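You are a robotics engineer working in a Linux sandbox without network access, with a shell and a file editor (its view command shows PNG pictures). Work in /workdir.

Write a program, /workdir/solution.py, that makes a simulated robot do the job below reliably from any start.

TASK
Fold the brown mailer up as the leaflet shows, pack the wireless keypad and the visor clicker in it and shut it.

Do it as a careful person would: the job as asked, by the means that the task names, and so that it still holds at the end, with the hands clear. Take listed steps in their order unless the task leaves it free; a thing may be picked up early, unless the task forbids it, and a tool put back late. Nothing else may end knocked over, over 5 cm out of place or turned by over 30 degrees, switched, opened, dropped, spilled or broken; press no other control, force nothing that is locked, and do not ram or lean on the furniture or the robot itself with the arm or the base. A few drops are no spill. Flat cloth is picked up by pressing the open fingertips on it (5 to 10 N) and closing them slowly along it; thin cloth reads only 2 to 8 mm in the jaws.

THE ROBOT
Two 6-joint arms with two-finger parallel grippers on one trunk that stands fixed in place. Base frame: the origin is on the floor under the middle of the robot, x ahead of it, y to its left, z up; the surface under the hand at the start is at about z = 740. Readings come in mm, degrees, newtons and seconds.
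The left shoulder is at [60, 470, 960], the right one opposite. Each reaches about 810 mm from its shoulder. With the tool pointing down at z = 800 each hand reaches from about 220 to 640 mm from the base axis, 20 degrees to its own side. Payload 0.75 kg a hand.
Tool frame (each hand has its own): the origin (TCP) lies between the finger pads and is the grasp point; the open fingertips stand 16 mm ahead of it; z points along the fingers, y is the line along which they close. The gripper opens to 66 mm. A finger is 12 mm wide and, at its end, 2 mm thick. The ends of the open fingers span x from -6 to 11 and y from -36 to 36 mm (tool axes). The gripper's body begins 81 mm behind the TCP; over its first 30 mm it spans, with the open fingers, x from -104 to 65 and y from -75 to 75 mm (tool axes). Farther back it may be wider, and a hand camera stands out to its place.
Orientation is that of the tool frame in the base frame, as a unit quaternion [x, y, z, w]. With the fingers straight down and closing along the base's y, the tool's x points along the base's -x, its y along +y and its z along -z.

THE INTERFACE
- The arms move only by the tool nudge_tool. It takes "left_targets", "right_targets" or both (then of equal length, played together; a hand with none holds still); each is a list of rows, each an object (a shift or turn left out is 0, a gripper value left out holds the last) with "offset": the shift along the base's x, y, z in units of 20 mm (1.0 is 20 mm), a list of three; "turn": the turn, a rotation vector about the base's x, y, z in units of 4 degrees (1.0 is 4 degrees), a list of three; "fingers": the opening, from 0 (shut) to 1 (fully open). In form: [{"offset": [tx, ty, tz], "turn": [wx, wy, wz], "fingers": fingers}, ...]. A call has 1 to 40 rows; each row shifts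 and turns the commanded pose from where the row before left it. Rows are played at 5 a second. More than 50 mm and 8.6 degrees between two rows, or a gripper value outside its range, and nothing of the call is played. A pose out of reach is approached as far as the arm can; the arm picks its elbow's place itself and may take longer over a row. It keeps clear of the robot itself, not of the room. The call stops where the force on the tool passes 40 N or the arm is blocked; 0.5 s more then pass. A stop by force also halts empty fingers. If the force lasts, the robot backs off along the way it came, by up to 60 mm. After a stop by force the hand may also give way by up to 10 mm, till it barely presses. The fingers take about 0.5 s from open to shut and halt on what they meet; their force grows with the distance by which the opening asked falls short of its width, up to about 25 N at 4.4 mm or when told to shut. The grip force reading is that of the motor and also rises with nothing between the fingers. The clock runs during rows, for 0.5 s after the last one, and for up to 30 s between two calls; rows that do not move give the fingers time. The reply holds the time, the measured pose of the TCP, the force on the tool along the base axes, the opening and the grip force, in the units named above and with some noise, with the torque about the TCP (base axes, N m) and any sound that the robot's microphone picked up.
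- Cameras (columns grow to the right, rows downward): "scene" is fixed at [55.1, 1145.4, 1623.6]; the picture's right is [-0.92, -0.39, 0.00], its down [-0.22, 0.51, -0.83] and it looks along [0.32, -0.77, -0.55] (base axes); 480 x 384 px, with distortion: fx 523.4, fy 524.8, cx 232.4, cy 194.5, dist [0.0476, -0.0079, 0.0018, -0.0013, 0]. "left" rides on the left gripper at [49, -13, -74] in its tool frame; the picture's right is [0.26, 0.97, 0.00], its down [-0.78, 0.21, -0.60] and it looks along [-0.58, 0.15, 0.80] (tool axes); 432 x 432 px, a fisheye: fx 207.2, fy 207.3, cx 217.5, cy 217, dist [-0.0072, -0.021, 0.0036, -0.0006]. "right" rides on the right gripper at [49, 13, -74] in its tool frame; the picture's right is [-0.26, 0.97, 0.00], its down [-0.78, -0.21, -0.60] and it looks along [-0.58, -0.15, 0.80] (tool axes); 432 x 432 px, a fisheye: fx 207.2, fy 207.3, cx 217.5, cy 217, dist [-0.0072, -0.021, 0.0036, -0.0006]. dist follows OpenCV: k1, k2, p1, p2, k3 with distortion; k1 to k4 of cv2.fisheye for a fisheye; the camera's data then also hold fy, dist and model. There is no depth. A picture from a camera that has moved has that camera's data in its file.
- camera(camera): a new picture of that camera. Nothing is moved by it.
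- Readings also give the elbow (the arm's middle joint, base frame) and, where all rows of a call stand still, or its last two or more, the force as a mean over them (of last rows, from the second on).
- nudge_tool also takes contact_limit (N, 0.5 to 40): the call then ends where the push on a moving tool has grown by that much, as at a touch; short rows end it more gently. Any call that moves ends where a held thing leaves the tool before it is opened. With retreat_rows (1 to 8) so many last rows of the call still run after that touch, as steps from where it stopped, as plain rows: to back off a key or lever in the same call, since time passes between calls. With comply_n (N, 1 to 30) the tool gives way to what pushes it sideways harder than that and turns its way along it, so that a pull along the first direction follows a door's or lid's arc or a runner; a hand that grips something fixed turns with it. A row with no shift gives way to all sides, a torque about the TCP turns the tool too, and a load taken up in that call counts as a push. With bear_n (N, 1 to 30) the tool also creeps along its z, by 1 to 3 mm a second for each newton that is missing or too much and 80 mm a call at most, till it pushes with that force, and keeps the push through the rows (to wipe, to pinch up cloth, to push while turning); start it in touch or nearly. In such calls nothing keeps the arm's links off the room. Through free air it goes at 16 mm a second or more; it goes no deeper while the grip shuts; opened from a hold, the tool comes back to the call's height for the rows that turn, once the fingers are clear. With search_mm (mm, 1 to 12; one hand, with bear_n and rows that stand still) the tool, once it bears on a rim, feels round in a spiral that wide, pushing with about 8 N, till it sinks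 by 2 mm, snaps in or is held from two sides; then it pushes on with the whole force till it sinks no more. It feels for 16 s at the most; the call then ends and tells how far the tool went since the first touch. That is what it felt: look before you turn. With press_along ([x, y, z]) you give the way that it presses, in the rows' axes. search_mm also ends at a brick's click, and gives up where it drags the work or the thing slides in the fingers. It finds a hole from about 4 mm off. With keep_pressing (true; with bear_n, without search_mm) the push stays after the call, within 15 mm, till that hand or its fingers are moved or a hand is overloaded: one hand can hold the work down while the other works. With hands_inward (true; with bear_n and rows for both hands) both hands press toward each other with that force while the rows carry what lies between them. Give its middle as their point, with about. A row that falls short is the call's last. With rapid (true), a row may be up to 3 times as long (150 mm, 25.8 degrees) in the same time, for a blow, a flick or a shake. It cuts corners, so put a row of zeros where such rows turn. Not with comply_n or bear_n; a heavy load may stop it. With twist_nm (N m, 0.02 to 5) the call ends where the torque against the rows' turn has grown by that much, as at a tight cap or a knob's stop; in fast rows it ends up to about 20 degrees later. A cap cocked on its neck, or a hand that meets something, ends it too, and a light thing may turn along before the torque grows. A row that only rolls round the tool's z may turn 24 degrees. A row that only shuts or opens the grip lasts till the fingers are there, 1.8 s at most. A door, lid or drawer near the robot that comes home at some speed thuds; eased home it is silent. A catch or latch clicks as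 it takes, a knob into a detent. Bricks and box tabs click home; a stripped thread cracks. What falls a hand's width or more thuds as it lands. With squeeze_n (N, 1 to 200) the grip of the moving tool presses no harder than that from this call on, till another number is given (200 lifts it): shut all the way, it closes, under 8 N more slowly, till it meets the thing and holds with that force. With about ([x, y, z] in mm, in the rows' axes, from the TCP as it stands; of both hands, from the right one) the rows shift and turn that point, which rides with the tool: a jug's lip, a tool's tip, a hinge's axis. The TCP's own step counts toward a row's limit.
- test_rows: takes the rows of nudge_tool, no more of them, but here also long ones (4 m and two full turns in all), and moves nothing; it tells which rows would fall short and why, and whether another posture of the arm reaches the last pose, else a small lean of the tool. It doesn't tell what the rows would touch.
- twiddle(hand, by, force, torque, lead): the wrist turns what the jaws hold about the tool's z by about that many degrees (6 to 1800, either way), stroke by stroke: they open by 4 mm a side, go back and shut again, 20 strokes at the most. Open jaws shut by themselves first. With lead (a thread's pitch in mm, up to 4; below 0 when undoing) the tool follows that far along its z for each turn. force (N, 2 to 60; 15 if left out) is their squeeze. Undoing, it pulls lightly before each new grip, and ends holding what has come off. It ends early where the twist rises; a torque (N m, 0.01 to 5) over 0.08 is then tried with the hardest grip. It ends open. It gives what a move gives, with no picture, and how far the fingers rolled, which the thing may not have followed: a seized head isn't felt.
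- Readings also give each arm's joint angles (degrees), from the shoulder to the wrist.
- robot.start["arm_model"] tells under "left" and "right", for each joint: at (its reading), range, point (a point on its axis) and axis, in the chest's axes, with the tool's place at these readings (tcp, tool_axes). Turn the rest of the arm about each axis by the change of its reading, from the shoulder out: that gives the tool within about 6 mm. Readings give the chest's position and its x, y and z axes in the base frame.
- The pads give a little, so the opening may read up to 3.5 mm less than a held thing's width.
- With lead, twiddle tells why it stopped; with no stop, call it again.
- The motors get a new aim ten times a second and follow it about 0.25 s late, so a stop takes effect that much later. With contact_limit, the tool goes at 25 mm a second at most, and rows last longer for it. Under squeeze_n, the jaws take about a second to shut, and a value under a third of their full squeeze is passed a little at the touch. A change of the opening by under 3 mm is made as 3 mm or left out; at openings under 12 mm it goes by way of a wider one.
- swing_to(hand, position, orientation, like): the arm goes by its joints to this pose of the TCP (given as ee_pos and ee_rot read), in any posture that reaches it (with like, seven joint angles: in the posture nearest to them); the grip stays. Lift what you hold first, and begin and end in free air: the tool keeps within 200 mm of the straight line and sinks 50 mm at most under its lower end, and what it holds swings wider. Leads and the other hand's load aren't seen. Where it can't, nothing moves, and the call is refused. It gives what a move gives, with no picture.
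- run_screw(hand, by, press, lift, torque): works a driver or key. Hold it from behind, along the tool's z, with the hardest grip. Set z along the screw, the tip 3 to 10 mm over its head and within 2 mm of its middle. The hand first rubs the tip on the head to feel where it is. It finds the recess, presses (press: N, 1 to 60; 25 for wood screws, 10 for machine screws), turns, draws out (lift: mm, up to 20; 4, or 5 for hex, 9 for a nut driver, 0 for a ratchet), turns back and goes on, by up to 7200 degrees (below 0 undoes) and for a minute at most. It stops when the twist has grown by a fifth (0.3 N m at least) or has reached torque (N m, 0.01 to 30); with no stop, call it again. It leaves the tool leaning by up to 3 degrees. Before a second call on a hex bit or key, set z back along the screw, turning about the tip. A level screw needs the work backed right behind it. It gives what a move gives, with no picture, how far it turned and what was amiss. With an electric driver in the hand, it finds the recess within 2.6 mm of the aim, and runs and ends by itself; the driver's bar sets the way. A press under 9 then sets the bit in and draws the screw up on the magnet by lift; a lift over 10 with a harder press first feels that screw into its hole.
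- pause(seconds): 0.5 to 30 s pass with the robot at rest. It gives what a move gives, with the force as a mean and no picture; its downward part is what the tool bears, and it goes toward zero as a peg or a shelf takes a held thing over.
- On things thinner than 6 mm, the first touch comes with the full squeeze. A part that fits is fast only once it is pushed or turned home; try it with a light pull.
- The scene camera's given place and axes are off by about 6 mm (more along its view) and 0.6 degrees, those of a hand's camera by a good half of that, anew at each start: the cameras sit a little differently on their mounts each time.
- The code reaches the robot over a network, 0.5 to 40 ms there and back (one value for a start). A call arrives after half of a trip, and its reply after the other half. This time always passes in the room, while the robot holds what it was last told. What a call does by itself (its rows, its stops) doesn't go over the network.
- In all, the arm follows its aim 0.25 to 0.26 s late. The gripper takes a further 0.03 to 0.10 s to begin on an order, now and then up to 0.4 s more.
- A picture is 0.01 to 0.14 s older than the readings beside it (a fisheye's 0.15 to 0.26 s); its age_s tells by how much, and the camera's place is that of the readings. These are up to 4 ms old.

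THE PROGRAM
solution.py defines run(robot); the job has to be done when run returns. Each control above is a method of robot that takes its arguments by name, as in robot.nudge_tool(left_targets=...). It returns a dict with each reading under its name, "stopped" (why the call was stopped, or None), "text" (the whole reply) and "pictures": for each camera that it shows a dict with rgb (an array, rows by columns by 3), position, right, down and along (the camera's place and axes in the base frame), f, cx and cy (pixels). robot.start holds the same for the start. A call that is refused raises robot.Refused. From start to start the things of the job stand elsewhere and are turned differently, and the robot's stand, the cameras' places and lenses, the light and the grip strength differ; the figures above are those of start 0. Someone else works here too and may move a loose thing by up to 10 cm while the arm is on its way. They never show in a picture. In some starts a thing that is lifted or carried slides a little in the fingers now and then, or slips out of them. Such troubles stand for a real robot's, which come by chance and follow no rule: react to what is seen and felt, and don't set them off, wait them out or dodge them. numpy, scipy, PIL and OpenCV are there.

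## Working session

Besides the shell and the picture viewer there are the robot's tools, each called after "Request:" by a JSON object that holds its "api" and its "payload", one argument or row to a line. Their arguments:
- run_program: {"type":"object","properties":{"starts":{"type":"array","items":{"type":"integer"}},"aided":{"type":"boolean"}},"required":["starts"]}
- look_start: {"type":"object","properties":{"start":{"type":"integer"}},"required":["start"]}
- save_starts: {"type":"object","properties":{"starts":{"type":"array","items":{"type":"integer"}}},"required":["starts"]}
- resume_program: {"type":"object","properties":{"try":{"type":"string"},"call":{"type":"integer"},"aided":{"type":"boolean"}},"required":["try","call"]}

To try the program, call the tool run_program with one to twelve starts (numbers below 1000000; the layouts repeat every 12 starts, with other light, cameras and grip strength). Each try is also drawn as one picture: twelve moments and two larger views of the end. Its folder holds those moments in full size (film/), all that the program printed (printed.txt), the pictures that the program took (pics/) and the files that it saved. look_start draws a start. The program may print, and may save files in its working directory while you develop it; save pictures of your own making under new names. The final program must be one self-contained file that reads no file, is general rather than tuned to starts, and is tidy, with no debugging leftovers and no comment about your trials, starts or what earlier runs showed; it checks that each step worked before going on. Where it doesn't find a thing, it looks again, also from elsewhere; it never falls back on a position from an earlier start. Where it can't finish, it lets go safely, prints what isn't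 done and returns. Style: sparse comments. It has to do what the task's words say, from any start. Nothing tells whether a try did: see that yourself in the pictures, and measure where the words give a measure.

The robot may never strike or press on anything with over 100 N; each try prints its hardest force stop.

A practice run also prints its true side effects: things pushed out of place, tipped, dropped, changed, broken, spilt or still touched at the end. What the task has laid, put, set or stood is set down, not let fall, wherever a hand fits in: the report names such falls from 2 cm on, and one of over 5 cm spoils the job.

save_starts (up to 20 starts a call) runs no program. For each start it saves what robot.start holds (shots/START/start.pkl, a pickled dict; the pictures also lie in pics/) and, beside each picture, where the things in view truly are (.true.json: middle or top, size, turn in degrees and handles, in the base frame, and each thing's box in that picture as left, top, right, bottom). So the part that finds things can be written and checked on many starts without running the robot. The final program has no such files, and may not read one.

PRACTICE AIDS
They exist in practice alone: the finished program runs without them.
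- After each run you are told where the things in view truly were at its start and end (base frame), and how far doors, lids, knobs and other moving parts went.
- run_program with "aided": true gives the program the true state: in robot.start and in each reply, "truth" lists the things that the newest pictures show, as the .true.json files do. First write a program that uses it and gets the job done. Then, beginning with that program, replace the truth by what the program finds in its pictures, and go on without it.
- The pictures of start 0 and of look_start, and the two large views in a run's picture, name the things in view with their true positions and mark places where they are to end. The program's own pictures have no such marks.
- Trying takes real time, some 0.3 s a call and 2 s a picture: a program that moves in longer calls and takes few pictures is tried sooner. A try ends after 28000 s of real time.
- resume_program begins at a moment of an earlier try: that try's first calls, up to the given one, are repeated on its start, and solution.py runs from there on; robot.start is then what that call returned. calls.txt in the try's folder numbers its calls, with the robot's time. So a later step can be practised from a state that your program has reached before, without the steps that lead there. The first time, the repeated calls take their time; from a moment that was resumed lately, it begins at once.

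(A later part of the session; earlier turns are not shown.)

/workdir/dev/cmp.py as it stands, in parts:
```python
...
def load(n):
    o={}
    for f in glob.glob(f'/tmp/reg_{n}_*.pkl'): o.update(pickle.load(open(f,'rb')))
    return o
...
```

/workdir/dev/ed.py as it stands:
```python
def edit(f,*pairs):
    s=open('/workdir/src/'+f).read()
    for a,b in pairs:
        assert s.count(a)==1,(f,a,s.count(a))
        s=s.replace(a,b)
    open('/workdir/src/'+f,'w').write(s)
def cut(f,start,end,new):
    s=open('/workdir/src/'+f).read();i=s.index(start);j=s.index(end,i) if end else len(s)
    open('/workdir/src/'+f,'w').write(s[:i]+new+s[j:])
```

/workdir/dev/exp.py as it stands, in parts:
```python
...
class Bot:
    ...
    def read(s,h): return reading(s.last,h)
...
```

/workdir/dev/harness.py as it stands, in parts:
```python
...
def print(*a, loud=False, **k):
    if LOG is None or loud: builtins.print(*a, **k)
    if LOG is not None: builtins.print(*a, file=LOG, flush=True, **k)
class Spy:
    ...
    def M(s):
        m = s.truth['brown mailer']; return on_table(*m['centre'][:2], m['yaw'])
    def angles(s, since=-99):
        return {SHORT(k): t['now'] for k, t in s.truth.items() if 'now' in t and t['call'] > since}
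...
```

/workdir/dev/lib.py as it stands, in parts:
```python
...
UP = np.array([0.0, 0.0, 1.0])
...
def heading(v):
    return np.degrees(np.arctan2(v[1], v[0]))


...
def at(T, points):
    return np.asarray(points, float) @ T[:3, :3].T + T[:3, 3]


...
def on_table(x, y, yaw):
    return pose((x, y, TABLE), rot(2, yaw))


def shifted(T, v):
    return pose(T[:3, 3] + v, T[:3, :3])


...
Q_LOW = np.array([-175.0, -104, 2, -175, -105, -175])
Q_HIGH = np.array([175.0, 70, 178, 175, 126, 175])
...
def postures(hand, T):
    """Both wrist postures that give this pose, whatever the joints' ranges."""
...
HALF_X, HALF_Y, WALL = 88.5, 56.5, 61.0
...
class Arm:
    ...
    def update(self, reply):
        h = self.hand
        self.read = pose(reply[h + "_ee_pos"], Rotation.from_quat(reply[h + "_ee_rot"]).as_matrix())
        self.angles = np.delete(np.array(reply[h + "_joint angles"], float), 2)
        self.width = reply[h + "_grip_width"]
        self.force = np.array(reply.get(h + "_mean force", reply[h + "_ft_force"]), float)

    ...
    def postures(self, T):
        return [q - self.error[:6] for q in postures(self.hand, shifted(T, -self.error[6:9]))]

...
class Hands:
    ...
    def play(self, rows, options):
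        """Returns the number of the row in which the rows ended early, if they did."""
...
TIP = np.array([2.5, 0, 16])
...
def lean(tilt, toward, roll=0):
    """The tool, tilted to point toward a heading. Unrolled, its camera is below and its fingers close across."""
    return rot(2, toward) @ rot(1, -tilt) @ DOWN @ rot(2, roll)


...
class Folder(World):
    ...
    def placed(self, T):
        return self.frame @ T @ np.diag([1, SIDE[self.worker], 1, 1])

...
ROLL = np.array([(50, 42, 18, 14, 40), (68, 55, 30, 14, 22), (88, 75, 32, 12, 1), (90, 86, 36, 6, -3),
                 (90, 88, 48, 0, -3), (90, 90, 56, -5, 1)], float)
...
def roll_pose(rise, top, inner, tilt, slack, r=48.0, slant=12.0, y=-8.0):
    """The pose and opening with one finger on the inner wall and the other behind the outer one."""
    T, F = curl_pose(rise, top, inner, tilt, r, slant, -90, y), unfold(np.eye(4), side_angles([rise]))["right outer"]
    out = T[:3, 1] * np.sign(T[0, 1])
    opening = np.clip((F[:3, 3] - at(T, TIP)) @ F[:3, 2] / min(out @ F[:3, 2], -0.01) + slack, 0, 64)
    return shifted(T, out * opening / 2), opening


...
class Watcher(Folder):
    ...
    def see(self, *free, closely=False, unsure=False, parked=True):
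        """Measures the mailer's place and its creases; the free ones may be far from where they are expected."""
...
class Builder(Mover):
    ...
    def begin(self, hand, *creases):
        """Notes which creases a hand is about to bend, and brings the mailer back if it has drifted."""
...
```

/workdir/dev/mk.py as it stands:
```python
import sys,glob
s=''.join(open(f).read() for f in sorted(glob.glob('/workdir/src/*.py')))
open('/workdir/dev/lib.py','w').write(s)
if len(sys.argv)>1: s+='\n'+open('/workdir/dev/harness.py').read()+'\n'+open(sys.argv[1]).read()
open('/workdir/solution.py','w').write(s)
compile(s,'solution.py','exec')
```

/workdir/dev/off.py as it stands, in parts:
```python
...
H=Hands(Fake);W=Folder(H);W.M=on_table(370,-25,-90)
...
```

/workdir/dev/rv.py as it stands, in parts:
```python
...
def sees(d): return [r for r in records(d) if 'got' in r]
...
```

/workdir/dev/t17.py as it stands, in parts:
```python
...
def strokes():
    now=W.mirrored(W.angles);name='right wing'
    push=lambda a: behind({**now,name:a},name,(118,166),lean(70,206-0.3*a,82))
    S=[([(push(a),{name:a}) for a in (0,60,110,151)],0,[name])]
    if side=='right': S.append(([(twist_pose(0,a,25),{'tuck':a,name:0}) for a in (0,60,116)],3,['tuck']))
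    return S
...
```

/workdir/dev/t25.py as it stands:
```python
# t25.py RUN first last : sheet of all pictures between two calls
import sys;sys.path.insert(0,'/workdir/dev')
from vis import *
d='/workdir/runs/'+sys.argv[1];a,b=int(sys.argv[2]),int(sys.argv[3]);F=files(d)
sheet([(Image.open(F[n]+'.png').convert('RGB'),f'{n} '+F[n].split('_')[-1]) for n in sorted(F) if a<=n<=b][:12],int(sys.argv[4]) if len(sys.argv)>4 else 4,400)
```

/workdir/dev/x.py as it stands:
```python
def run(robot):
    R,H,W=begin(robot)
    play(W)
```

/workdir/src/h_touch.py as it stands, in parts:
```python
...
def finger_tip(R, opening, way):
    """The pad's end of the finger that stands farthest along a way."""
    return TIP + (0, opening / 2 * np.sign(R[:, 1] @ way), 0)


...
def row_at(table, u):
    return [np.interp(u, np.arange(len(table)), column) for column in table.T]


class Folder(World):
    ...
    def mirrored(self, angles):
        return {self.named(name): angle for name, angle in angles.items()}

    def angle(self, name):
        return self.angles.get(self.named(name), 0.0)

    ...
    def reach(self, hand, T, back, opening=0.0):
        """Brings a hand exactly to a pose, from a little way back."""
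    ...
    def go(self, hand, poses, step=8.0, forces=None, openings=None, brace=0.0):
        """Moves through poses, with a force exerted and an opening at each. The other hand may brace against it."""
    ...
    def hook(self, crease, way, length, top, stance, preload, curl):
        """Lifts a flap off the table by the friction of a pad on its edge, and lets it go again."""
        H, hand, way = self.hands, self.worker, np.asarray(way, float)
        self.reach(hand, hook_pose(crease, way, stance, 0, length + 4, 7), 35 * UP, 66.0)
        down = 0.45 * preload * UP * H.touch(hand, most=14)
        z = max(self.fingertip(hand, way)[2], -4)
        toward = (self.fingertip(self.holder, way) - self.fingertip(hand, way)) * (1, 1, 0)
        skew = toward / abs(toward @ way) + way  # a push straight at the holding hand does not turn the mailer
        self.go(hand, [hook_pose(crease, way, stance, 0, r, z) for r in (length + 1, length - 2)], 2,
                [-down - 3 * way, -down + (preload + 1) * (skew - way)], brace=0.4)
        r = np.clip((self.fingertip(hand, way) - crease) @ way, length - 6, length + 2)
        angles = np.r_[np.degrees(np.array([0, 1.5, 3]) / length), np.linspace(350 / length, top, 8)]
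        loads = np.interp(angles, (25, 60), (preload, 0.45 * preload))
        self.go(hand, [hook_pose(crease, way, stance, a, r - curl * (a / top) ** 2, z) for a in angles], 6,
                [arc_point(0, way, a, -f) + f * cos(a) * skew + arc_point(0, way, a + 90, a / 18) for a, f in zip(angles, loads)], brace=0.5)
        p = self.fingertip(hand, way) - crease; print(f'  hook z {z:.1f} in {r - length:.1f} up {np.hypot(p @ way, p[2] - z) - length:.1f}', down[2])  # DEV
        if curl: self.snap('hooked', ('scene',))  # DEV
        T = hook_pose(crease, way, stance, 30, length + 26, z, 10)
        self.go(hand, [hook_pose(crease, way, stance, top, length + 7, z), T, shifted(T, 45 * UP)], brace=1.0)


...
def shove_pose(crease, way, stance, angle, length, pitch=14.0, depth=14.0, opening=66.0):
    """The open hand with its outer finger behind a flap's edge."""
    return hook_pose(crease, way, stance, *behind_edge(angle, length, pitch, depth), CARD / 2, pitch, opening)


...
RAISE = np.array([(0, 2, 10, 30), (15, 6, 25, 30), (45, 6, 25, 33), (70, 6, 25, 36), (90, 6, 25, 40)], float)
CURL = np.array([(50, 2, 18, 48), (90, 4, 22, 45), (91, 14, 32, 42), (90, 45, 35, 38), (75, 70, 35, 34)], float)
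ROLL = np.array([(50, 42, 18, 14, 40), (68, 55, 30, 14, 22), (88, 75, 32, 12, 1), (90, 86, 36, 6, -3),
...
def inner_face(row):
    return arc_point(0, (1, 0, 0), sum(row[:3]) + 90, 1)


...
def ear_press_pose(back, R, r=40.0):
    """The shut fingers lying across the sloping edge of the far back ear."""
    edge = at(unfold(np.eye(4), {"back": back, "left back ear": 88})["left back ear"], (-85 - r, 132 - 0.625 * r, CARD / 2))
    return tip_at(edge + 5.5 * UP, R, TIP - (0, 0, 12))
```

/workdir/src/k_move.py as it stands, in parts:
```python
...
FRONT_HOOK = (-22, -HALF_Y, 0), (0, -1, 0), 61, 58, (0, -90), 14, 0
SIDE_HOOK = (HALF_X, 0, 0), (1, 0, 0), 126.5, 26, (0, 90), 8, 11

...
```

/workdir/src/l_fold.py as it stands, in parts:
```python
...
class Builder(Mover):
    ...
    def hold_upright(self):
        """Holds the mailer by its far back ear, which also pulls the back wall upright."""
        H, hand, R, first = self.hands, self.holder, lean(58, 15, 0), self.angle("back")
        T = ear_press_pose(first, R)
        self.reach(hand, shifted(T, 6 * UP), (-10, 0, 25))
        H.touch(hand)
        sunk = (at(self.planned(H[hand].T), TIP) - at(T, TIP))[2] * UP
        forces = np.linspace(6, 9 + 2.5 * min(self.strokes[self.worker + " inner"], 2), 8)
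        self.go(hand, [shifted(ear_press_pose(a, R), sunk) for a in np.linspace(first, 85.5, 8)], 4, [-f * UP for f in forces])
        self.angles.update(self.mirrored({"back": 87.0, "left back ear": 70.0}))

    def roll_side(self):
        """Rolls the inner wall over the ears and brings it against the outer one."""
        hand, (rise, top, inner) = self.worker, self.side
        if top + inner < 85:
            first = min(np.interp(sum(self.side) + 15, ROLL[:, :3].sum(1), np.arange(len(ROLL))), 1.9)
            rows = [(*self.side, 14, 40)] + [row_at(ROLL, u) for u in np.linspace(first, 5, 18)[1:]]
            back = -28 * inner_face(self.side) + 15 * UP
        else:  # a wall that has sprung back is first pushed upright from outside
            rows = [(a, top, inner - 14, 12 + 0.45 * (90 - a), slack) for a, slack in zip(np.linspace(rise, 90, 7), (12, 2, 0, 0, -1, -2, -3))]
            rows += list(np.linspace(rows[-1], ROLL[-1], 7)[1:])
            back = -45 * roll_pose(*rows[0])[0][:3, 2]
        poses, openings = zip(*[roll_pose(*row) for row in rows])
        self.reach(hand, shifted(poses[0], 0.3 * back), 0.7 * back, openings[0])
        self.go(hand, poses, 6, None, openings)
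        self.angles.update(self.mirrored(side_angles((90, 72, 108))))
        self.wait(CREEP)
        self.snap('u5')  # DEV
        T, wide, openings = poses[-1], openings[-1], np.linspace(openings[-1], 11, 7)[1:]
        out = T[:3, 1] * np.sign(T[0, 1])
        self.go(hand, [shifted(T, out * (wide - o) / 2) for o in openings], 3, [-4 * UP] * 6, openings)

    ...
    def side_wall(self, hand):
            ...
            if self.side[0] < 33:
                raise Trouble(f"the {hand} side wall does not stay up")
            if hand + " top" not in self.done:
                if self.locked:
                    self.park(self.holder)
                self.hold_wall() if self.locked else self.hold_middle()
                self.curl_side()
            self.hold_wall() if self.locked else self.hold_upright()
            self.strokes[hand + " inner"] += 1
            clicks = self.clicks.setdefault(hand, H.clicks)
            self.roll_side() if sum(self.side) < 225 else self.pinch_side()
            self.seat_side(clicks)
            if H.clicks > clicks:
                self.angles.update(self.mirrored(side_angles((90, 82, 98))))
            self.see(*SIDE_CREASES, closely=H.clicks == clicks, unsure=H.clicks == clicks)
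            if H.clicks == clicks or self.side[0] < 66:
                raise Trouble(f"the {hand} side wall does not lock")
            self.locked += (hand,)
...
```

```bash
cd /workdir; cat > dev/cu.py <<'E'
import sys,glob,re,pickle
for run in sys.argv[1].split(','):
  for d in sorted(glob.glob(f'/workdir/runs/{int(run):03d}_start*'),key=lambda d:int(d.split('start')[-1])):
    try: f=open(d+'/sees.pkl','rb')
    except: continue
    out=[]
    while True:
        try: r=pickle.load(f)
        except EOFError: break
        if r['tag'] in ('hooked','raise_side','curl','curl_side','u5','close','S10','S15','S200'):
            h=r['worker'];a=r['stale']
            s=','.join(f"{a.get(h+' '+k,0):.0f}" for k in (('outer','top','inner') if r['tag'] in ('curl','hooked') else ('top','inner')))
            if r['tag'] in('hooked','raise_side') and (not out or out[-1][0] not in 'hr'): out.append('\n   '+h[0].upper())
            out.append(f"{r['tag'].replace('curl_side','rest').replace('raise_side','rs')}:{s}"+(f"b{a['back']:.0f}" if r['tag']=='close' else ''))
    print(d.split('/')[-1][-3:],' '.join(out).replace('\n   ','',1))
E
python3 dev/cu.py 72,74
```

```text
t84 R rs:1,1 curl:85,67,7 rest:38,2 u5:98,50 close:82,99b88 
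   L rs:6,1 curl:80,96,7 rest:56,2 u5:99,42 close:72,108b89 S10:83,98
t85 R rs:5,1 curl:82,67,12 rest:40,2 u5:98,48 close:69,111b82 S10:72,108 S15:80,101 
   L rs:5,1 curl:78,96,6 rest:56,2 u5:99,42 close:81,99b88
t86 R rs:1,1 curl:81,70,8 rest:42,2 u5:94,50 close:67,113b84 S10:80,100 
   L rs:2,1 curl:79,96,7 rest:56,2 u5:100,43 close:72,108b88 S10:82,99
t87 R rs:3,1 curl:93,3,1 rest:3,1 u5:28,112 close:33,115b92
t88 R rs:5,1 curl:85,67,8 rest:38,2 u5:93,55 close:73,107b83 S10:80,101 
   L rs:1,1 curl:80,96,6 rest:56,2 u5:99,40 close:69,111b88 S10:81,99
t89 R rs:1,1 curl:84,66,11 rest:38,2 u5:96,49 close:70,110b86 S10:80,100 
   L rs:8,1 curl:81,96,6 rest:56,2 u5:99,52 close:74,106b88 S10:81,100
t90 R rs:5,1 curl:83,67,11 rest:39,2 u5:92,52 close:69,111b84 S10:81,100 
   L rs:2,1 curl:77,97,6 rest:57,2 u5:99,47 close:74,106b88 S10:80,100
t91 R rs:1,1 curl:90,25,2 rest:20,1 u5:69,80 close:65,115b82 S10:66,114 S15:67,113
t92 R rs:5,1 curl:79,72,10 rest:43,2 u5:99,44 close:70,110b83 S10:80,101 
   L rs:6,1 curl:79,96,6 rest:56,2 u5:99,44 close:68,112b88 S10:82,98
t93 
t94 R rs:1,1 curl:88,52,4 rest:26,2 u5:92,54 close:68,112b84 S10:80,100 
   L rs:6,1 curl:75,96,8 rest:56,2 u5:99,47 close:74,107b88 S10:81,99
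t95 R rs:5,1 curl:84,67,10 rest:38,2 u5:99,48 close:70,111b86 S10:80,100 
   L rs:2,1 curl:78,96,6 rest:57,2 u5:99,49 close:74,106b88 S10:81,100
t96 R rs:3,1 curl:81,68,10 rest:41,2 u5:98,47 close:70,110b85 S10:80,100 
   L rs:4,1 curl:76,96,8 rest:56,2 u5:99,46 close:73,107b88 S10:80,100
t97 R rs:5,1 curl:84,64,10 rest:38,2 u5:96,47 close:76,92b84 close:69,111b84 S10:80,100 
   L rs:1,1 curl:78,96,6 rest:57,2 u5:99,42 close:80,89b88 close:75,106b88 S10:80,100
t98 R rs:1,1 curl:81,64,11 rest:38,2 u5:91,55 close:70,110b83 S10:78,103 S15:80,101 
   L rs:4,1 curl:78,96,7 rest:56,2 u5:99,46 close:68,112b88 S10:80,100
t99 R rs:5,1 curl:82,64,10 rest:38,2 u5:89,54 close:66,114b82 S10:74,106 S15:77,103 S200:77,103 close:78,103b88 S10:80,100 
   L rs:6,1 curl:79,96,7 rest:56,2 u5:100,42 close:69,111b88 S10:81,100
100 R rs:6,2 curl:83,46,30 rest:26,14 u5:98,46 close:70,110b85 S10:80,101 
   L rs:6,1 curl:79,96,6 rest:56,2 u5:100,44 close:68,112b88 S10:81,99
101 R rs:1,1 curl:83,63,10 rest:38,2 u5:92,56 close:68,112b82 S10:76,104 S15:80,101 
   L rs:5,1 curl:80,97,4 rest:57,2 u5:99,44 close:76,105b89 S10:81,100
102 R rs:4,1 curl:85,61,7 rest:35,2 u5:90,54 close:69,111b84 S10:80,100 
   L rs:4,1 curl:78,96,6 rest:56,2 u5:99,49 close:70,110b88 S10:80,100
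103 R rs:4,1 curl:86,56,3 rest:30,2 u5:72,73 close:67,113b82 S10:69,111 S15:70,110 S200:70,110
104 R rs:7,3 curl:81,49,37 rest:29,19 u5:91,53 close:67,113b84 S10:80,100 
   L rs:7,1 curl:62,8,2 rest:7,1 u5:99,46 close:69,111b88 S10:80,101
105 R rs:4,1 curl:83,64,11 rest:39,2 u5:91,53 close:69,111b82 S10:78,102 S15:80,101 
   L rs:10,1 curl:78,97,6 rest:56,2 u5:99,50 close:74,106b88 S10:81,100
106 R rs:4,1 curl:84,63,7 rest:37,2 u5:91,55 close:73,107b83 S10:80,100 
   L rs:1,1 curl:78,96,6 rest:56,2 u5:99,45 close:73,107b88 S10:80,100
107 R rs:5,1 curl:85,62,12 rest:38,3 u5:91,54 close:70,110b83 S10:77,103 S15:80,101 
   L rs:7,1 curl:79,96,7 rest:56,2 u5:99,47 close:69,111b88 S10:80,100
```

```bash
cd /workdir; python3 dev/cu.py 66 | grep -v "^   L"; for s in 96 99 101 103; do grep "hold_upright" runs/074_start$s/forces.txt | tail -2 | cut -c1-120; done; grep -n "u5" runs/066_start7[2-6]/log.txt | cut -c1-200
```

```text
t72 R rs:4,1 rest:39,2 u5:79,71 close:82,86b91 close:70,108b91 
t73 R rs:4,1 rest:38,2 u5:99,43 close:93,70b85 close:90,74b84 
t74 R rs:6,1 rest:39,2 u5:98,44 close:98,61b86 close:78,90b83 
t75 R rs:7,1 rest:41,2 u5:80,67 close:77,86b91 close:74,105b91 
t76 R rs:4,1 rest:38,2 u5:98,49 close:98,63b91 close:82,86b91 
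t77 R rs:6,1 rest:39,2 u5:99,44 close:98,63b89 close:71,102b87 
t78 R rs:1,1 rest:39,2 u5:85,61 close:90,72b91 close:69,109b91 u5:27,92 close:27,92b86 close:27,92b86
t79 R rs:1,1 rest:38,2 u5:98,48 close:89,76b84 close:84,81b84
t80 R rs:7,1 rest:40,2 u5:99,42 close:93,66b85 close:82,84b84 
t81 R rs:1,1 rest:42,2 u5:99,45 close:88,74b84 close:69,109b82 
t82 R rs:6,1 rest:40,2 u5:98,47 close:96,65b86 close:74,96b83 
t83 R rs:1,1 rest:40,2 u5:78,67 close:78,86b91 close:69,109b91 
624 1019 nudge l [437.2  65.2 821.8] F [-0.4 -0.5 -0.6] 1 w 0.0 | [ 337.5 -261.8  955. ] F [ 3.4  1.8 -1.4] 4 w 65.9 hol
628 1024 nudge l [411.3  63.8 810.4] F [ 2.8 -2.1  2.6] 4 w 0.0 | [ 337.4 -261.9  955.3] F [ 2.7  1.2 -1. ] 3 w 65.9 hol
818 1291 nudge l [392.3  88.8 815.1] F [ 0.9 -1.5 -0.9] 2 w 0.0 | [ 331.  -228.6  966.1] F [ 2.7  1.2 -0.5] 3 w 65.6 hol
823 1296 nudge l [389.3  91.1 808.9] F [ 3.  -2.2  1.6] 4 w 0.0 | [ 331.1 -228.8  966.7] F [ 3.6  1.  -1.1] 4 w 65.6 hol
762 1174 nudge l [437.3  70.6 815.1] F [ 0.   0.  -0.6] 1 w 0.0 | [ 355.7 -258.5  962.1] F [ 3.9  1.2 -1.3] 4 w 66.0 hol
766 1180 nudge l [406.4  71.7 803.2] F [ 2.7 -3.   0.4] 4 w 0.0 | [ 355.4 -258.7  962.5] F [ 3.2  1.  -0.6] 3 w 66.0 hol
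1024 1566 nudge l [432.6  45.5 822.1] F [-0.9 -0.6 -2. ] 2 w 0.0 | [ 340.  -282.2  957.6] F [ 2.8  1.  -0.1] 3 w 65.5 ho
1030 1572 nudge l [416.3  50.4 805.6] F [ 0.8 -0.1  4.4] 4 w 0.0 | [ 340.  -282.4  958. ] F [ 3.4  1.  -0.8] 4 w 65.5 ho
runs/066_start72/log.txt:64:[551] u5: box=386,-26,-92 back=91 Lbe=84 Rinner=71 Router=88 Rtop=79 | r tip [70.2 -7.6 24.2] aim [72.2 -8.  25. ] F [ 3.5 -2.3  2.8] w 37.5
runs/066_start72/log.txt:123:[977] u5: box=395,-25,-94 Linner=48 Ltop=99 Rtop=93 | l tip [72.3 -5.9 24.4] aim [72.2 -8.  25. ] F [ 5.3 -2.4  3.8] w 36.8
runs/066_start73/log.txt:92:[910] u5: box=397,-38,-92 back=86 Rinner=43 Rtop=99 | r tip [70.1 -7.7 28.5] aim [72.2 -8.  25. ] F [ 3.3 -2.7  2.5] w 38.9
runs/066_start73/log.txt:132:[1223] u5: box=391,-36,-92 Linner=47 Ltop=99 Rtop=93 | l tip [71.9 -6.5 24.8] aim [72.2 -8.  25. ] F [1.3 0.1 3.6] w 37.0
runs/066_start74/log.txt:63:[591] u5: box=410,-30,-94 back=86 Rinner=44 Rtop=98 | r tip [67.4 -4.5 29.6] aim [72.2 -8.  25. ] F [ 3.1 -1.5  3.3] w 37.0
runs/066_start74/log.txt:87:[808] u5: Linner=47 Ltop=99 Rtop=94 | l tip [72.4 -6.4 24.3] aim [72.2 -8.  25. ] F [ 4.2 -2.   4. ] w 38.1
runs/066_start75/log.txt:57:[581] u5: box=375,16,-91 back=91 Lbe=82 Rinner=67 Router=88 Rtop=80 | r tip [70.3 -4.6 30.3] aim [72.2 -8.  25. ] F [ 5.2 -2.7  4.1] w 36.6
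runs/066_start75/log.txt:77:[742] u5: Linner=43 Ltop=99 | l tip [72.5 -5.9 29. ] aim [72.2 -8.  25. ] F [ 6.6 -2.6  5.8] w 37.0
runs/066_start76/log.txt:53:[505] u5: back=91 Rbe=90 Rinner=49 Router=89 Rtop=98 | r tip [73.2 -4.3 28.1] aim [72.2 -8.  25. ] F [ 5.4 -2.2  4. ] w 36.2
runs/066_start76/log.txt:74:[683] u5: Linner=44 Ltop=99 | l tip [71.3 -5.1 29.2] aim [72.2 -8.  25. ] F [ 1.8 -0.9  3.9] w 36.5
```

```bash
cd /workdir; python3 dev/mk.py dev/x.py; cat > /tmp/t.py <<'E'
exec(open('/workdir/dev/off.py').read())
W=load('/workdir/runs/074_start103/m/956.pkl'); H=W.hands
print(W.side, W.M[:2,3], heading(W.M[:,0]))
rise, top, inner = W.side
rows = [(a, top, inner - 14, 12 + 0.45 * (90 - a), slack) for a, slack in zip(np.linspace(rise, 90, 7), (12, 2, 0, 0, -1, -2, -3))]
rows += list(np.linspace(rows[-1], ROLL[-1], 7)[1:])
back = -45 * roll_pose(*rows[0])[0][:3, 2]
for r in rows:
    T,o=roll_pose(*r); print(np.round(r),at(T,TIP).round(),round(o),H['right'].postures(W.placed(T))[:1])
T,o=roll_pose(*rows[0]); print(H['right'].postures(W.placed(shifted(T,back))))
print(Q_LOW,Q_HIGH)
E
python3 /tmp/t.py; python3 dev/t25.py 074_start103 945 956
```

```text
/workdir
[np.float64(51.758183709096315), np.float64(46.47266366416226), np.float64(60.38606288155575)] [386.9 -45.9] -89.62003328322625
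[52. 46. 46. 29. 12.] [117.  -8.  69.] 64 [array([ 38.6,  18.6, 122.8,  50.9,  16.1, 169.6])]
[58. 46. 46. 26.  2.] [104.  -8.  71.] 55 [array([  41.5,   19.2,  119.5,   34.7,   16.6, -172.6])]
[65. 46. 46. 23.  0.] [93. -8. 72.] 55 [array([  43.9,   20.2,  116.3,   21.6,   18.4, -158.3])]
[71. 46. 46. 21.  0.] [85. -8. 70.] 55 [array([  45.9,   21.5,  113.3,   11.6,   20.8, -147.6])]
[77. 46. 46. 18. -1.] [77. -8. 68.] 54 [array([  47.8,   23.2,  110.1,    4. ,   23.8, -139.4])]
[84. 46. 46. 15. -2.] [69. -8. 65.] 53 [array([  49.6,   25.1,  106.8,   -1.8,   27.1, -133.1])]
[90. 46. 46. 12. -3.] [61. -8. 61.] 53 [array([  51.3,   27.1,  103.4,   -6.2,   30.6, -128.4])]
[90. 54. 48.  9. -2.] [62. -8. 54.] 53 [array([  52.1,   28.8,  101.5,   -9.5,   33. , -125.5])]
[90. 61. 50.  6. -2.] [63. -8. 47.] 52 [array([  52.9,   30.5,   99.7,  -12.3,   35.6, -123. ])]
[90. 68. 51.  4. -1.] [64. -8. 41.] 50 [array([  53.6,   32.1,   98. ,  -14.7,   38.2, -121.1])]
[90. 75. 53.  1. -0.] [66. -8. 35.] 47 [array([  54.3,   33.7,   96.3,  -16.9,   40.8, -119.4])]
[90. 83. 54. -2.  0.] [69. -8. 30.] 43 [array([  54.9,   35.2,   94.6,  -18.8,   43.5, -118.1])]
[90. 90. 56. -5.  1.] [72. -8. 25.] 38 [array([  55.4,   36.8,   93. ,  -20.4,   46.2, -117. ])]
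[array([ 36.5,  10. , 126. ,  40.9,  20.7, 178.6]), array([  36.5,   10. ,  126. , -139.1,  -25.6,   -1.4])]
[-175. -104.    2. -175. -105. -175.] [175.  70. 178. 175. 126. 175.]
```

View /workdir/v/a.png

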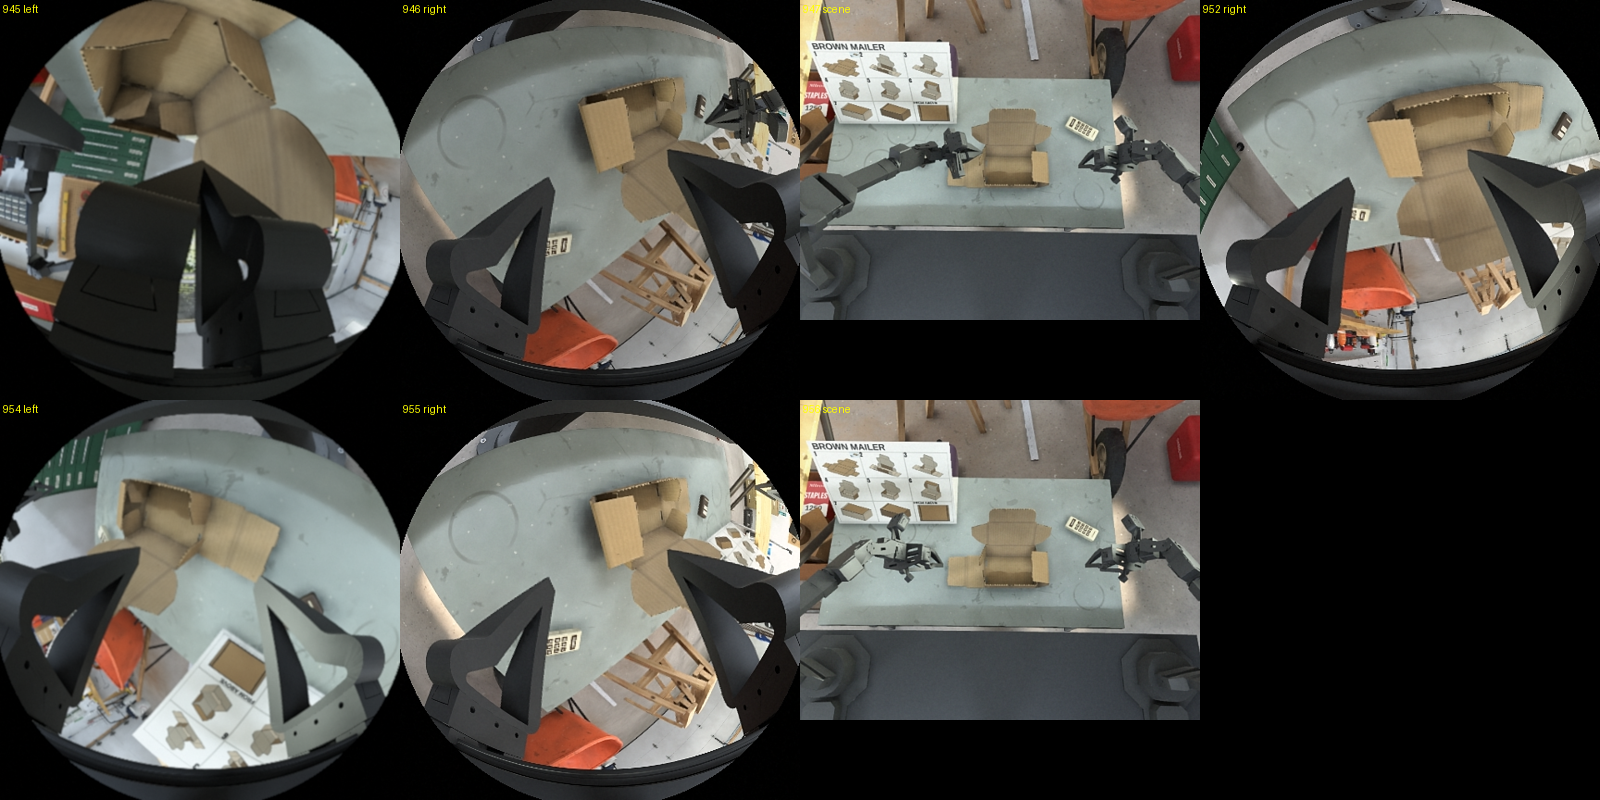

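```bash
cd /workdir; cat > /tmp/ed1.py <<'E'
exec(open('dev/ed.py').read())
edit('h_touch.py',('r - curl * (a / top) ** 2','r - curl * min(a / 26, 1) ** 2'),
 ('[(50, 2, 18, 48), (90, 4, 22, 45), (91, 14, 32, 42), (90, 45, 35, 38), (75, 70, 35, 34)]','[(50, 4, 24, 48), (90, 6, 30, 45), (91, 14, 40, 42), (90, 45, 45, 38), (75, 70, 45, 34)]'),
 ('np.linspace(350 / length, top, 8)','np.linspace(350 / length, top, 9)'))
edit('k_move.py',('126.5, 26, (0, 90), 8, 11','126.5, 38, (0, 90), 8, 10'))
cut('l_fold.py','        forces = np.linspace(6, 9 + 2.5','    def roll_side','''        self.go(hand, [shifted(ear_press_pose(a, R), sunk) for a in np.linspace(first, aim, 8)], 4, [-f * UP for f in np.linspace(6, 9, 8)])
        self.angles.update(self.mirrored({"back": aim, "left back ear": 70.0}))
        for _ in range(4):
            self.see("back", "left back ear")
            if abs(self.angle("back") - 86.5) < 1.7:
                break
            aim = np.clip(aim + 86.5 - self.angle("back"), 76, 96)
            self.go(hand, [shifted(ear_press_pose(aim, R), sunk)], 4, [-9 * UP])

''')
edit('l_fold.py',('''        H, hand, R, first = self.hands, self.holder, lean(58, 15, 0), self.angle("back")
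''','''        H, hand, R, first, aim = self.hands, self.holder, lean(58, 15, 0), self.angle("back"), 85.5
'''),('''            self.strokes[hand + " inner"] += 1
''',''))
cut('l_fold.py','        if top + inner < 85:','        self.go(hand, poses, 6, None, openings)','''        if top + inner < 85:
            first = min(np.interp(sum(self.side) + 15, ROLL[:, :3].sum(1), np.arange(len(ROLL))), 1.9)
            steps = [roll_pose(*self.side, 14, 40)] + [roll_pose(*row_at(ROLL, u)) for u in np.linspace(first, 5, 18)[1:]]
            back = -28 * inner_face(self.side) + 15 * UP
        else:  # a wall that has sprung back is first pushed upright from outside
            steps = [(shove_pose((HALF_X, -8, 0), (1, 0, 0), (12, -90), a, WALL + 6, 12 + (90 - a) / 7, 12), 66.0) for a in np.linspace(rise - 9, 92, 8)]
            steps += [roll_pose(*row) for row in np.linspace((90, top, inner - 8, 12, -3), ROLL[-1], 7)]
            back = -50 * steps[0][0][:3, 2]
        poses, openings = zip(*steps)
        self.reach(hand, shifted(poses[0], 0.3 * back), 0.7 * back, openings[0])
''')
E
python3 /tmp/ed1.py; sed -i 's/first, aim = self.hands/first, angle = self.hands/; s/np.linspace(first, aim, 8)/np.linspace(first, angle, 8)/; s/{"back": aim, /{"back": angle, /; s/aim = np.clip(aim + 86.5/angle = np.clip(angle + 86.5/; s/ear_press_pose(aim, R)/ear_press_pose(angle, R)/' src/l_fold.py; grep -n "def hold_upright" -A38 src/l_fold.py; python3 dev/mk.py dev/x.py; cat > /tmp/t.py <<'E'
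exec(open('/workdir/dev/off.py').read())
W=load('/workdir/runs/074_start103/m/956.pkl'); H=W.hands
rise, top, inner = W.side
for M in (W.M, on_table(388,-22,-91), on_table(375,-55,-94), on_table(405,10,-90)):
  W.M=M
  steps = [(shove_pose((HALF_X, -8, 0), (1, 0, 0), (12, -90), a, WALL + 6, 12 + (90 - a) / 7, 12), 66.0) for a in np.linspace(rise - 9, 92, 8)]
  steps += [roll_pose(*row) for row in np.linspace((90, top, inner - 8, 12, -3), ROLL[-1], 7)]
  back = -50 * steps[0][0][:3, 2]
  steps=[(shifted(steps[0][0],back),66)]+steps
  print()
  for T,o in steps[:11:(1 if M[1,3]<-45 and M[0,3]>380 else 3)]: print(at(T,finger_tip(T[:3,:3],o,np.array([1,0,0]))).round(),at(T,finger_tip(T[:3,:3],o,np.array([-1,0,0]))).round(),round(o),H['right'].postures(W.placed(T))[:1])
E
python3 /tmp/t.py
```

```text
213:    def hold_upright(self):
214-        """Holds the mailer by its far back ear, which also pulls the back wall upright."""
215-        H, hand, R, first, angle = self.hands, self.holder, lean(58, 15, 0), self.angle("back"), 85.5
216-        T = ear_press_pose(first, R)
217-        self.reach(hand, shifted(T, 6 * UP), (-10, 0, 25))
218-        H.touch(hand)
219-        sunk = (at(self.planned(H[hand].T), TIP) - at(T, TIP))[2] * UP
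220-        self.go(hand, [shifted(ear_press_pose(a, R), sunk) for a in np.linspace(first, angle, 8)], 4, [-f * UP for f in np.linspace(6, 9, 8)])
221-        self.angles.update(self.mirrored({"back": angle, "left back ear": 70.0}))
222-        for _ in range(4):
223-            self.see("back", "left back ear")
224-            if abs(self.angle("back") - 86.5) < 1.7:
225-                break
226-            angle = np.clip(angle + 86.5 - self.angle("back"), 76, 96)
227-            self.go(hand, [shifted(ear_press_pose(angle, R), sunk)], 4, [-9 * UP])
228-
229-    def roll_side(self):
230-        """Rolls the inner wall over the ears and brings it against the outer one."""
231-        hand, (rise, top, inner) = self.worker, self.side
232-        if top + inner < 85:
233-            first = min(np.interp(sum(self.side) + 15, ROLL[:, :3].sum(1), np.arange(len(ROLL))), 1.9)
234-            steps = [roll_pose(*self.side, 14, 40)] + [roll_pose(*row_at(ROLL, u)) for u in np.linspace(first, 5, 18)[1:]]
235-            back = -28 * inner_face(self.side) + 15 * UP
236-        else:  # a wall that has sprung back is first pushed upright from outside
237-            steps = [(shove_pose((HALF_X, -8, 0), (1, 0, 0), (12, -90), a, WALL + 6, 12 + (90 - a) / 7, 12), 66.0) for a in np.linspace(rise - 9, 92, 8)]
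238-            steps += [roll_pose(*row) for row in np.linspace((90, top, inner - 8, 12, -3), ROLL[-1], 7)]
239-            back = -50 * steps[0][0][:3, 2]
240-        poses, openings = zip(*steps)
241-        self.reach(hand, shifted(poses[0], 0.3 * back), 0.7 * back, openings[0])
242-        self.go(hand, poses, 6, None, openings)
243-        self.angles.update(self.mirrored(side_angles((90, 72, 108))))
244-        self.wait(CREEP)
245-        self.snap('u5')  # DEV
246-        T, wide, openings = poses[-1], openings[-1], np.linspace(openings[-1], 11, 7)[1:]
247-        out = T[:3, 1] * np.sign(T[0, 1])
248-        self.go(hand, [shifted(T, out * (wide - o) / 2) for o in openings], 3, [-4 * UP] * 6, openings)
249-
250-    def seat_side(self, clicks):
251-        """Pinches the wall flat and strokes it downward till its tabs click into their slots."""
/workdir

[148. -18.  79.] [ 86. -18. 100.] 66 [array([  44.1,   15.2,  118.4,    8.9,   23.3, -147.1])]
[133.  -8.  32.] [70. -8. 54.] 66 [array([  44.8,   24.1,  115.5,   11.7,   17.4, -149.5])]
[127.  -8.  38.] [64. -8. 58.] 66 [array([  45.8,   24.1,  113.9,    7.4,   19.4, -144.7])]
[121.  -8.  43.] [58. -8. 62.] 66 [array([  46.9,   24.2,  112.1,    3.9,   21.5, -140.6])]
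[115.  -8.  47.] [51. -8. 65.] 66 [array([  47.9,   24.6,  110.2,    1. ,   23.6, -137.1])]
[108.  -8.  50.] [44. -8. 67.] 66 [array([  49. ,   25.2,  108.2,   -1.4,   25.7, -134.1])]
[101.  -8.  52.] [37. -8. 68.] 66 [array([  50. ,   26. ,  106.1,   -3.5,   27.7, -131.5])]
[95. -8. 53.] [30. -8. 68.] 66 [array([  50.9,   26.8,  104.2,   -5.2,   29.5, -129.4])]
[88. -8. 54.] [24. -8. 67.] 66 [array([  51.8,   27.9,  102.1,   -6.8,   31.3, -127.5])]
[87. -8. 50.] [36. -8. 61.] 52 [array([  51.2,   27.7,  103.6,   -6.2,   29.8, -128.4])]
[88. -8. 46.] [36. -8. 54.] 52 [array([  52.1,   29.2,  101.7,   -9.6,   32.4, -125.4])]

[148. -18.  79.] [ 86. -18. 100.] 66 [array([  47.4,   17.4,  114.8,    4.6,   24.1, -138.9])]
[121.  -8.  43.] [58. -8. 62.] 66 [array([  49.6,   26.4,  108. ,    0.1,   23.1, -133.2])]
[101.  -8.  52.] [37. -8. 68.] 66 [array([  52.4,   28.5,  101.4,   -5.7,   29.9, -126. ])]
[87. -8. 50.] [36. -8. 61.] 52 [array([  53.5,   30.4,   98.6,   -7.9,   32.3, -123.5])]

[148. -18.  79.] [ 86. -18. 100.] 66 [array([  46.6,   12.2,  123.2,    3.6,   20.7, -136. ])]
[121.  -8.  43.] [58. -8. 62.] 66 [array([  48.9,   21.7,  116.8,   -1.5,   19. , -129.7])]
[101.  -8.  52.] [37. -8. 68.] 66 [array([  51.8,   23.6,  110.4,   -7.6,   25.9, -122. ])]
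[87. -8. 50.] [36. -8. 61.] 52 [array([  53. ,   25.5,  107.7,   -9.8,   28.3, -119.4])]

[148. -18.  79.] [ 86. -18. 100.] 66 [array([  48.3,   22.7,  105.9,    3.7,   27.7, -137.8])]
[121.  -8.  43.] [58. -8. 62.] 66 [array([  50.4,   31.5,   98.4,   -0.3,   27.6, -132.9])]
[101.  -8.  52.] [37. -8. 68.] 66 [array([  53. ,   33.9,   91.3,   -5.3,   34.5, -126.9])]
[87. -8. 50.] [36. -8. 61.] 52 [array([  54. ,   35.9,   88.2,   -7.3,   37.1, -124.7])]
```

```bash
cd /workdir; cat > dev/e14.py <<'E'
def run(robot):
    R,H,W=begin(robot,'/workdir/runs/074_start103/m/956.pkl')
    play(W,6,7)
E
python3 dev/mk.py dev/e14.py
```

```text
(no output)
```

Request:
{"api": "resume_program", "payload": {
  "try": "074_start103",
  "call": 956,
  "aided": true
}}

```text
start 103: the program ran to its end; ended at 2221 s after 458 calls; force stops 0; side effects: wj mailer is still touched; picture: runs/078_start103/film.png
truly, at the start (base frame, mm): brown mailer middle [315.0, 5.0, 741.0], turned -84.0 degrees; wireless keypad middle [530.0, -281.0, 749.0], turned -144.0 degrees; brown mailer inside top [319.0, 5.0, 743.0], turned -84.0 degrees; visor clicker middle [429.0, 254.0, 748.0], turned 108.0 degrees; brown mailer right wall top middle [330.0, -148.0, 741.0], turned to 0.0 degrees (shut 90.0, open 0.0); brown mailer right back ear middle [411.0, -96.0, 741.0], turned to 0.0 degrees (shut 90.0, open 0.0); brown mailer right inner wall middle [333.0, -181.0, 741.0], turned to 0.0 degrees (shut 90.0, open 0.0); brown mailer right outer wall middle [327.0, -114.0, 741.0], turned to -0.0 degrees (shut 90.0, open 0.0); brown mailer right lid wing middle [497.0, -77.0, 741.0], turned to 0.0 degrees (shut 90.0, open 0.0); brown mailer right front ear middle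 [240.0, -113.0, 741.0], turned to -0.0 degrees (shut 90.0, open 0.0); brown mailer back wall middle [401.0, 13.0, 741.0], turned to -0.0 degrees (shut 90.0, open 0.0); brown mailer left wall top middle [300.0, 157.0, 741.0], turned to 0.0 degrees (shut 90.0, open 0.0); brown mailer left outer wall middle [303.0, 123.0, 741.0], turned to -0.0 degrees (shut 90.0, open 0.0); brown mailer lid middle [486.0, 22.0, 741.0], turned to -0.0 degrees (shut 90.0, open 0.0); brown mailer left inner wall middle [296.0, 190.0, 741.0], turned to 0.0 degrees (shut 90.0, open 0.0); brown mailer left back ear middle [389.0, 122.0, 741.0], turned to 0.0 degrees (shut 90.0, open 0.0)
truly, at the end (base frame, mm): brown mailer middle [385.0, 57.0, 741.0], turned -89.0 degrees; wireless keypad middle [550.0, -306.0, 749.0], turned 150.0 degrees; brown mailer inside top [389.0, 57.0, 743.0], turned -89.0 degrees; visor clicker middle [444.0, 299.0, 748.0], turned -99.0 degrees; brown mailer front wall middle [323.0, 56.0, 771.0], turned to 79.3 degrees (shut 90.0, open 0.0); brown mailer left front ear middle [346.0, 148.0, 775.0], turned to 73.7 degrees (shut 90.0, open 0.0); brown mailer back wall middle [456.0, 57.0, 769.0], turned to 63.2 degrees (shut 90.0, open 0.0); brown mailer left back ear middle [433.0, 151.0, 778.0], turned to 69.6 degrees (shut 90.0, open 0.0); brown mailer left outer wall middle [384.0, 176.0, 742.0], turned to 0.1 degrees (shut 90.0, open 0.0); brown mailer right front ear middle [347.0, -37.0, 775.0], turned to 71.0 degrees (shut 90.0, open 0.0); brown mailer left wall top middle [384.0, 210.0, 742.0], turned to 0.2 degrees (shut 90.0, open 0.0); brown mailer right back ear middle [434.0, -30.0, 779.0], turned to 84.7 degrees (shut 90.0, open 0.0); brown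 mailer right outer wall middle [386.0, -61.0, 750.0], turned to 15.2 degrees (shut 90.0, open 0.0); brown mailer lid middle [494.0, 58.0, 845.0], turned to -0.4 degrees (shut 90.0, open 0.0); brown mailer left inner wall middle [383.0, 243.0, 742.0], turned to 0.3 degrees (shut 90.0, open 0.0); brown mailer left lid wing middle [494.0, 157.0, 845.0], turned to -0.0 degrees (shut 90.0, open 0.0)
truly, parts that move: brown mailer right wall top turns from 90 (shut) to 0 (open) degrees: 0 at the start, -1 to 72.1 on the way, 34.4 at the end; brown mailer right back ear turns from 90 (shut) to 0 (open) degrees: 0 at the start, 0 to 144.4 on the way, 84.7 at the end; brown mailer right inner wall turns from 90 (shut) to 0 (open) degrees: 0 at the start, -1 to 112.6 on the way, 53.5 at the end; brown mailer right outer wall turns from 90 (shut) to 0 (open) degrees: -0 at the start, -1.1 to 90.5 on the way, 15.2 at the end; brown mailer right lid wing turns from 90 (shut) to 0 (open) degrees: 0 at the start, -1.5 to 0.1 on the way, -0.5 at the end; brown mailer right front ear turns from 90 (shut) to 0 (open) degrees: -0 at the start, -74.7 to 149.1 on the way, 71 at the end; brown mailer back wall turns from 90 (shut) to 0 (open) degrees: -0 at the start, -0 to 123.3 on the way, 63.2 at the end; brown mailer left wall top turns from 90 (shut) to 0 (open) degrees: 0 at the start, 0 to 2.8 on the way, 0.2 at the end
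FAILED step 6 roll the right side wall in at call 1414 t 2221
```

```bash
cd /workdir; cut -c1-200 runs/078_start103/log.txt
```

```text
/workdir/runs/078_start103
The mailer stays where it is: the hands cannot slide the mailer
[972] hold_upright: box=389,-46,-90 back=88 front=86 Lbe=62 Lfe=82 Linner=1 Ltop=1 Rbe=86 Rfe=88 Rinner=66 Rwing=-1 Router=52 Rtop=42 tuck=-1 | saw back=89 Lbe=76 0.63 OFF Lbe=76/62 
[976] hold_upright: back=83 Lbe=61 | saw back=84 Lbe=78 0.68 OFF Lbe=78/61 
[980] hold_upright: back=82 Lbe=63 | saw back=83 Lbe=77 0.68 OFF Lbe=77/63 
[984] hold_upright: back=86 | saw back=87 Lbe=76 0.68 OFF Lbe=76/63 
  [994] ODD stopped in row 26 (right hand): the held thing left the tool; the commanded pose is now the measured one
[1000] u5: box=388,-9,-89 back=66 front=83 Lbe=67 Rbe=71 Rfe=82 Rinner=52 Router=54 Rtop=35 | r tip [71.  -8.5 23.8] aim [72.2 -8.  25. ] F [ 4.1 -2.3  2.8] w 36.2
[1004] close: TILT 4 box=391,-23,-89 front=77 Lfe=77 Rbe=78 Rinner=42 Router=66 Rtop=25 | r tip [81.6 -8.7 28.6] aim [85.5 -8.  26.2] F [-4.6  1.9  2.9] w 25.9
[1015] side_wall: box=391,-25,-90 back=64 lid=-1 Rinner=52 Router=52 Rtop=33 | saw Router=51 Rtop=39 Rinner=46 0.75  
Trying to roll the right side wall in: the right side wall does not lock
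   ^ at 1015 ['side_wall']
[1018] failed:  | r tip [247. -43. 212.] aim [247.1 -45.  212. ] F [-1.8  6.4  0.3] w 65.9
[1024] recover:  | saw Router=52 Rtop=39 Rinner=47 back=66 0.74  
[1033] recover:  | saw Router=50 Rtop=42 Rinner=45 back=66 0.83  
[1051] hold_upright: box=391,-25,-91 back=86 Lbe=64 Rbe=84 | saw back=88 Lbe=78 0.68 OFF Lbe=78/64 
[1065] u5: box=389,6,-89 back=65 front=89 Lbe=67 Rbe=85 Rfe=86 Rinner=53 Router=56 | r tip [74.9 -8.1 19.2] aim [72.2 -8.  25. ] F [ 3.8 -2.   1.8] w 37.4
[1069] close: TILT 2 box=391,-5,-90 front=80 Rfe=82 Rinner=46 Router=62 Rtop=26 | r tip [ 85.3 -10.   26.6] aim [85.5 -8.  26.2] F [-7.8  3.   3.3] w 28.6
[1079] side_wall: box=390,-6,-91 back=64 lid=0 Rinner=52 Router=49 Rtop=31 | saw Router=48 Rtop=41 Rinner=42 0.70 OFF back=70/64 
Trying to roll the right side wall in: the right side wall does not lock
   ^ at 1079 ['side_wall']
[1082] failed:  | r tip [245.9 -41.1 210.7] aim [245.1 -41.5 212. ] F [-2.5  6.1  0.3] w 65.5
[1088] recover:  | saw Router=50 Rtop=34 Rinner=48 back=66 0.73  
[1096] recover:  | saw Router=49 Rtop=36 Rinner=47 back=66 0.84  
The mailer stays where it is: the hands cannot slide the mailer
[1110] hold_upright: back=87 Lbe=66 | saw back=88 Lbe=74 0.69  
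[1124] u5: TILT 1 box=393,54,-92 back=65 front=82 Lbe=69 Lfe=74 Rfe=52 Rinner=67 Router=13 Rtop=41 | r tip [73.3 -7.5 24.2] aim [72.2 -8.  25. ] F [ 0.9 -0.3  2.4] w 36.0
[1128] close: box=386,59,-90 back=64 front=79 Rfe=71 Rinner=45 Router=16 Rtop=38 | r tip [86.  -7.8 24.3] aim [85.5 -8.  26.2] F [-8.1  3.8 -0.6] w 2.5
[1133] S10: box=384,59,-90 Rinner=56 Router=1 Rtop=43 | r tip [90.2 -9.1  8.1] aim [86.  -7.8 17.4] F [ 0.5 -0.5  3.2] w 3.1
[1139] S15: box=382,59,-90 Router=0 | r tip [90.  -9.4  7.6] aim [86.  -7.8 12.2] F [-3.2  3.3  0.3] w 2.9
[1145] S200: box=382,60,-90 Rinner=55 | r tip [89.2 -9.2  7.6] aim [86.  -7.8 12.2] F [ 3.4 -1.8  0.6] w 2.3
[1156] side_wall: box=383,61,-90 back=63 Ltop=0 Rinner=53 Router=15 Rtop=34 | saw Router=15 Rtop=48 Rinner=40 0.68  
Trying to roll the right side wall in: the right side wall does not lock
   ^ at 1156 ['side_wall']
[1159] failed:  | r tip [289.7 -40.4 214.1] aim [290.6 -41.7 212. ] F [-2.6  5.9  0.1] w 66.1
[1165] recover: Linner=0 | saw Router=15 Rtop=41 Rinner=47 back=65 0.71  
[1174] recover:  | saw Router=15 Rtop=39 Rinner=50 back=64 0.76  
The mailer stays where it is: the hands cannot slide the mailer
[1190] hold_middle: box=384,60,-90 | saw  0.66  
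[1206] raise_side: box=383,60,-90 | saw Router=15 Rtop=44 Rinner=45 0.65  
[1222] raise_side: Lbe=70 | saw Router=14 Rtop=44 Rinner=46 0.65  
[1241] raise_side:  | saw Router=14 Rtop=43 Rinner=47 0.66  
Trying to roll the right side wall in: the right side wall does not stay up
   ^ at 1241 ['side_wall']
[1244] failed:  | r tip [226.1 -40.6 212.3] aim [225.7 -41.9 212. ] F [-3.8  5.7 -0.1] w 65.9
[1250] recover:  | saw Router=13 Rtop=49 Rinner=41 back=64 0.68  
[1258] recover:  | saw Router=14 Rtop=41 Rinner=49 back=64 0.78  
The mailer stays where it is: the hands cannot slide the mailer
[1272] hold_middle: box=384,59,-90 | saw  0.67  
[1288] raise_side: box=384,58,-89 | saw Router=14 Rtop=46 Rinner=44 0.67  
[1304] raise_side: Rwing=0 | saw Router=13 Rtop=46 Rinner=45 0.67  
[1322] raise_side:  | saw Router=14 Rtop=45 Rinner=45 0.66  
Trying to roll the right side wall in: the right side wall does not stay up
   ^ at 1322 ['side_wall']
[1325] failed:  | r tip [226.  -42.2 212.7] aim [225.4 -42.5 212. ] F [-3.7  5.4 -0.1] w 66.1
[1331] recover: box=385,58,-89 | saw Router=13 Rtop=50 Rinner=41 back=64 0.69  
[1339] recover:  | saw Router=14 Rtop=41 Rinner=49 back=64 0.78  
The mailer stays where it is: the hands cannot slide the mailer
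[1357] hold_middle: box=385,57,-89 | saw  0.68  
[1374] raise_side:  | saw Router=14 Rtop=45 Rinner=44 0.65  
[1392] raise_side: Rinner=54 | saw Router=14 Rtop=47 Rinner=42 0.67  
[1411] raise_side:  | saw Router=15 Rtop=45 Rinner=44 0.65  
Trying to roll the right side wall in: the right side wall does not stay up
   ^ at 1411 ['side_wall']
[1414] failed:  | r tip [226.9 -40.3 212.1] aim [225.6 -41.9 212. ] F [-4.   5.8 -0.3] w 65.9
FAILED step 6 roll the right side wall in at call 1414 t 2221
```

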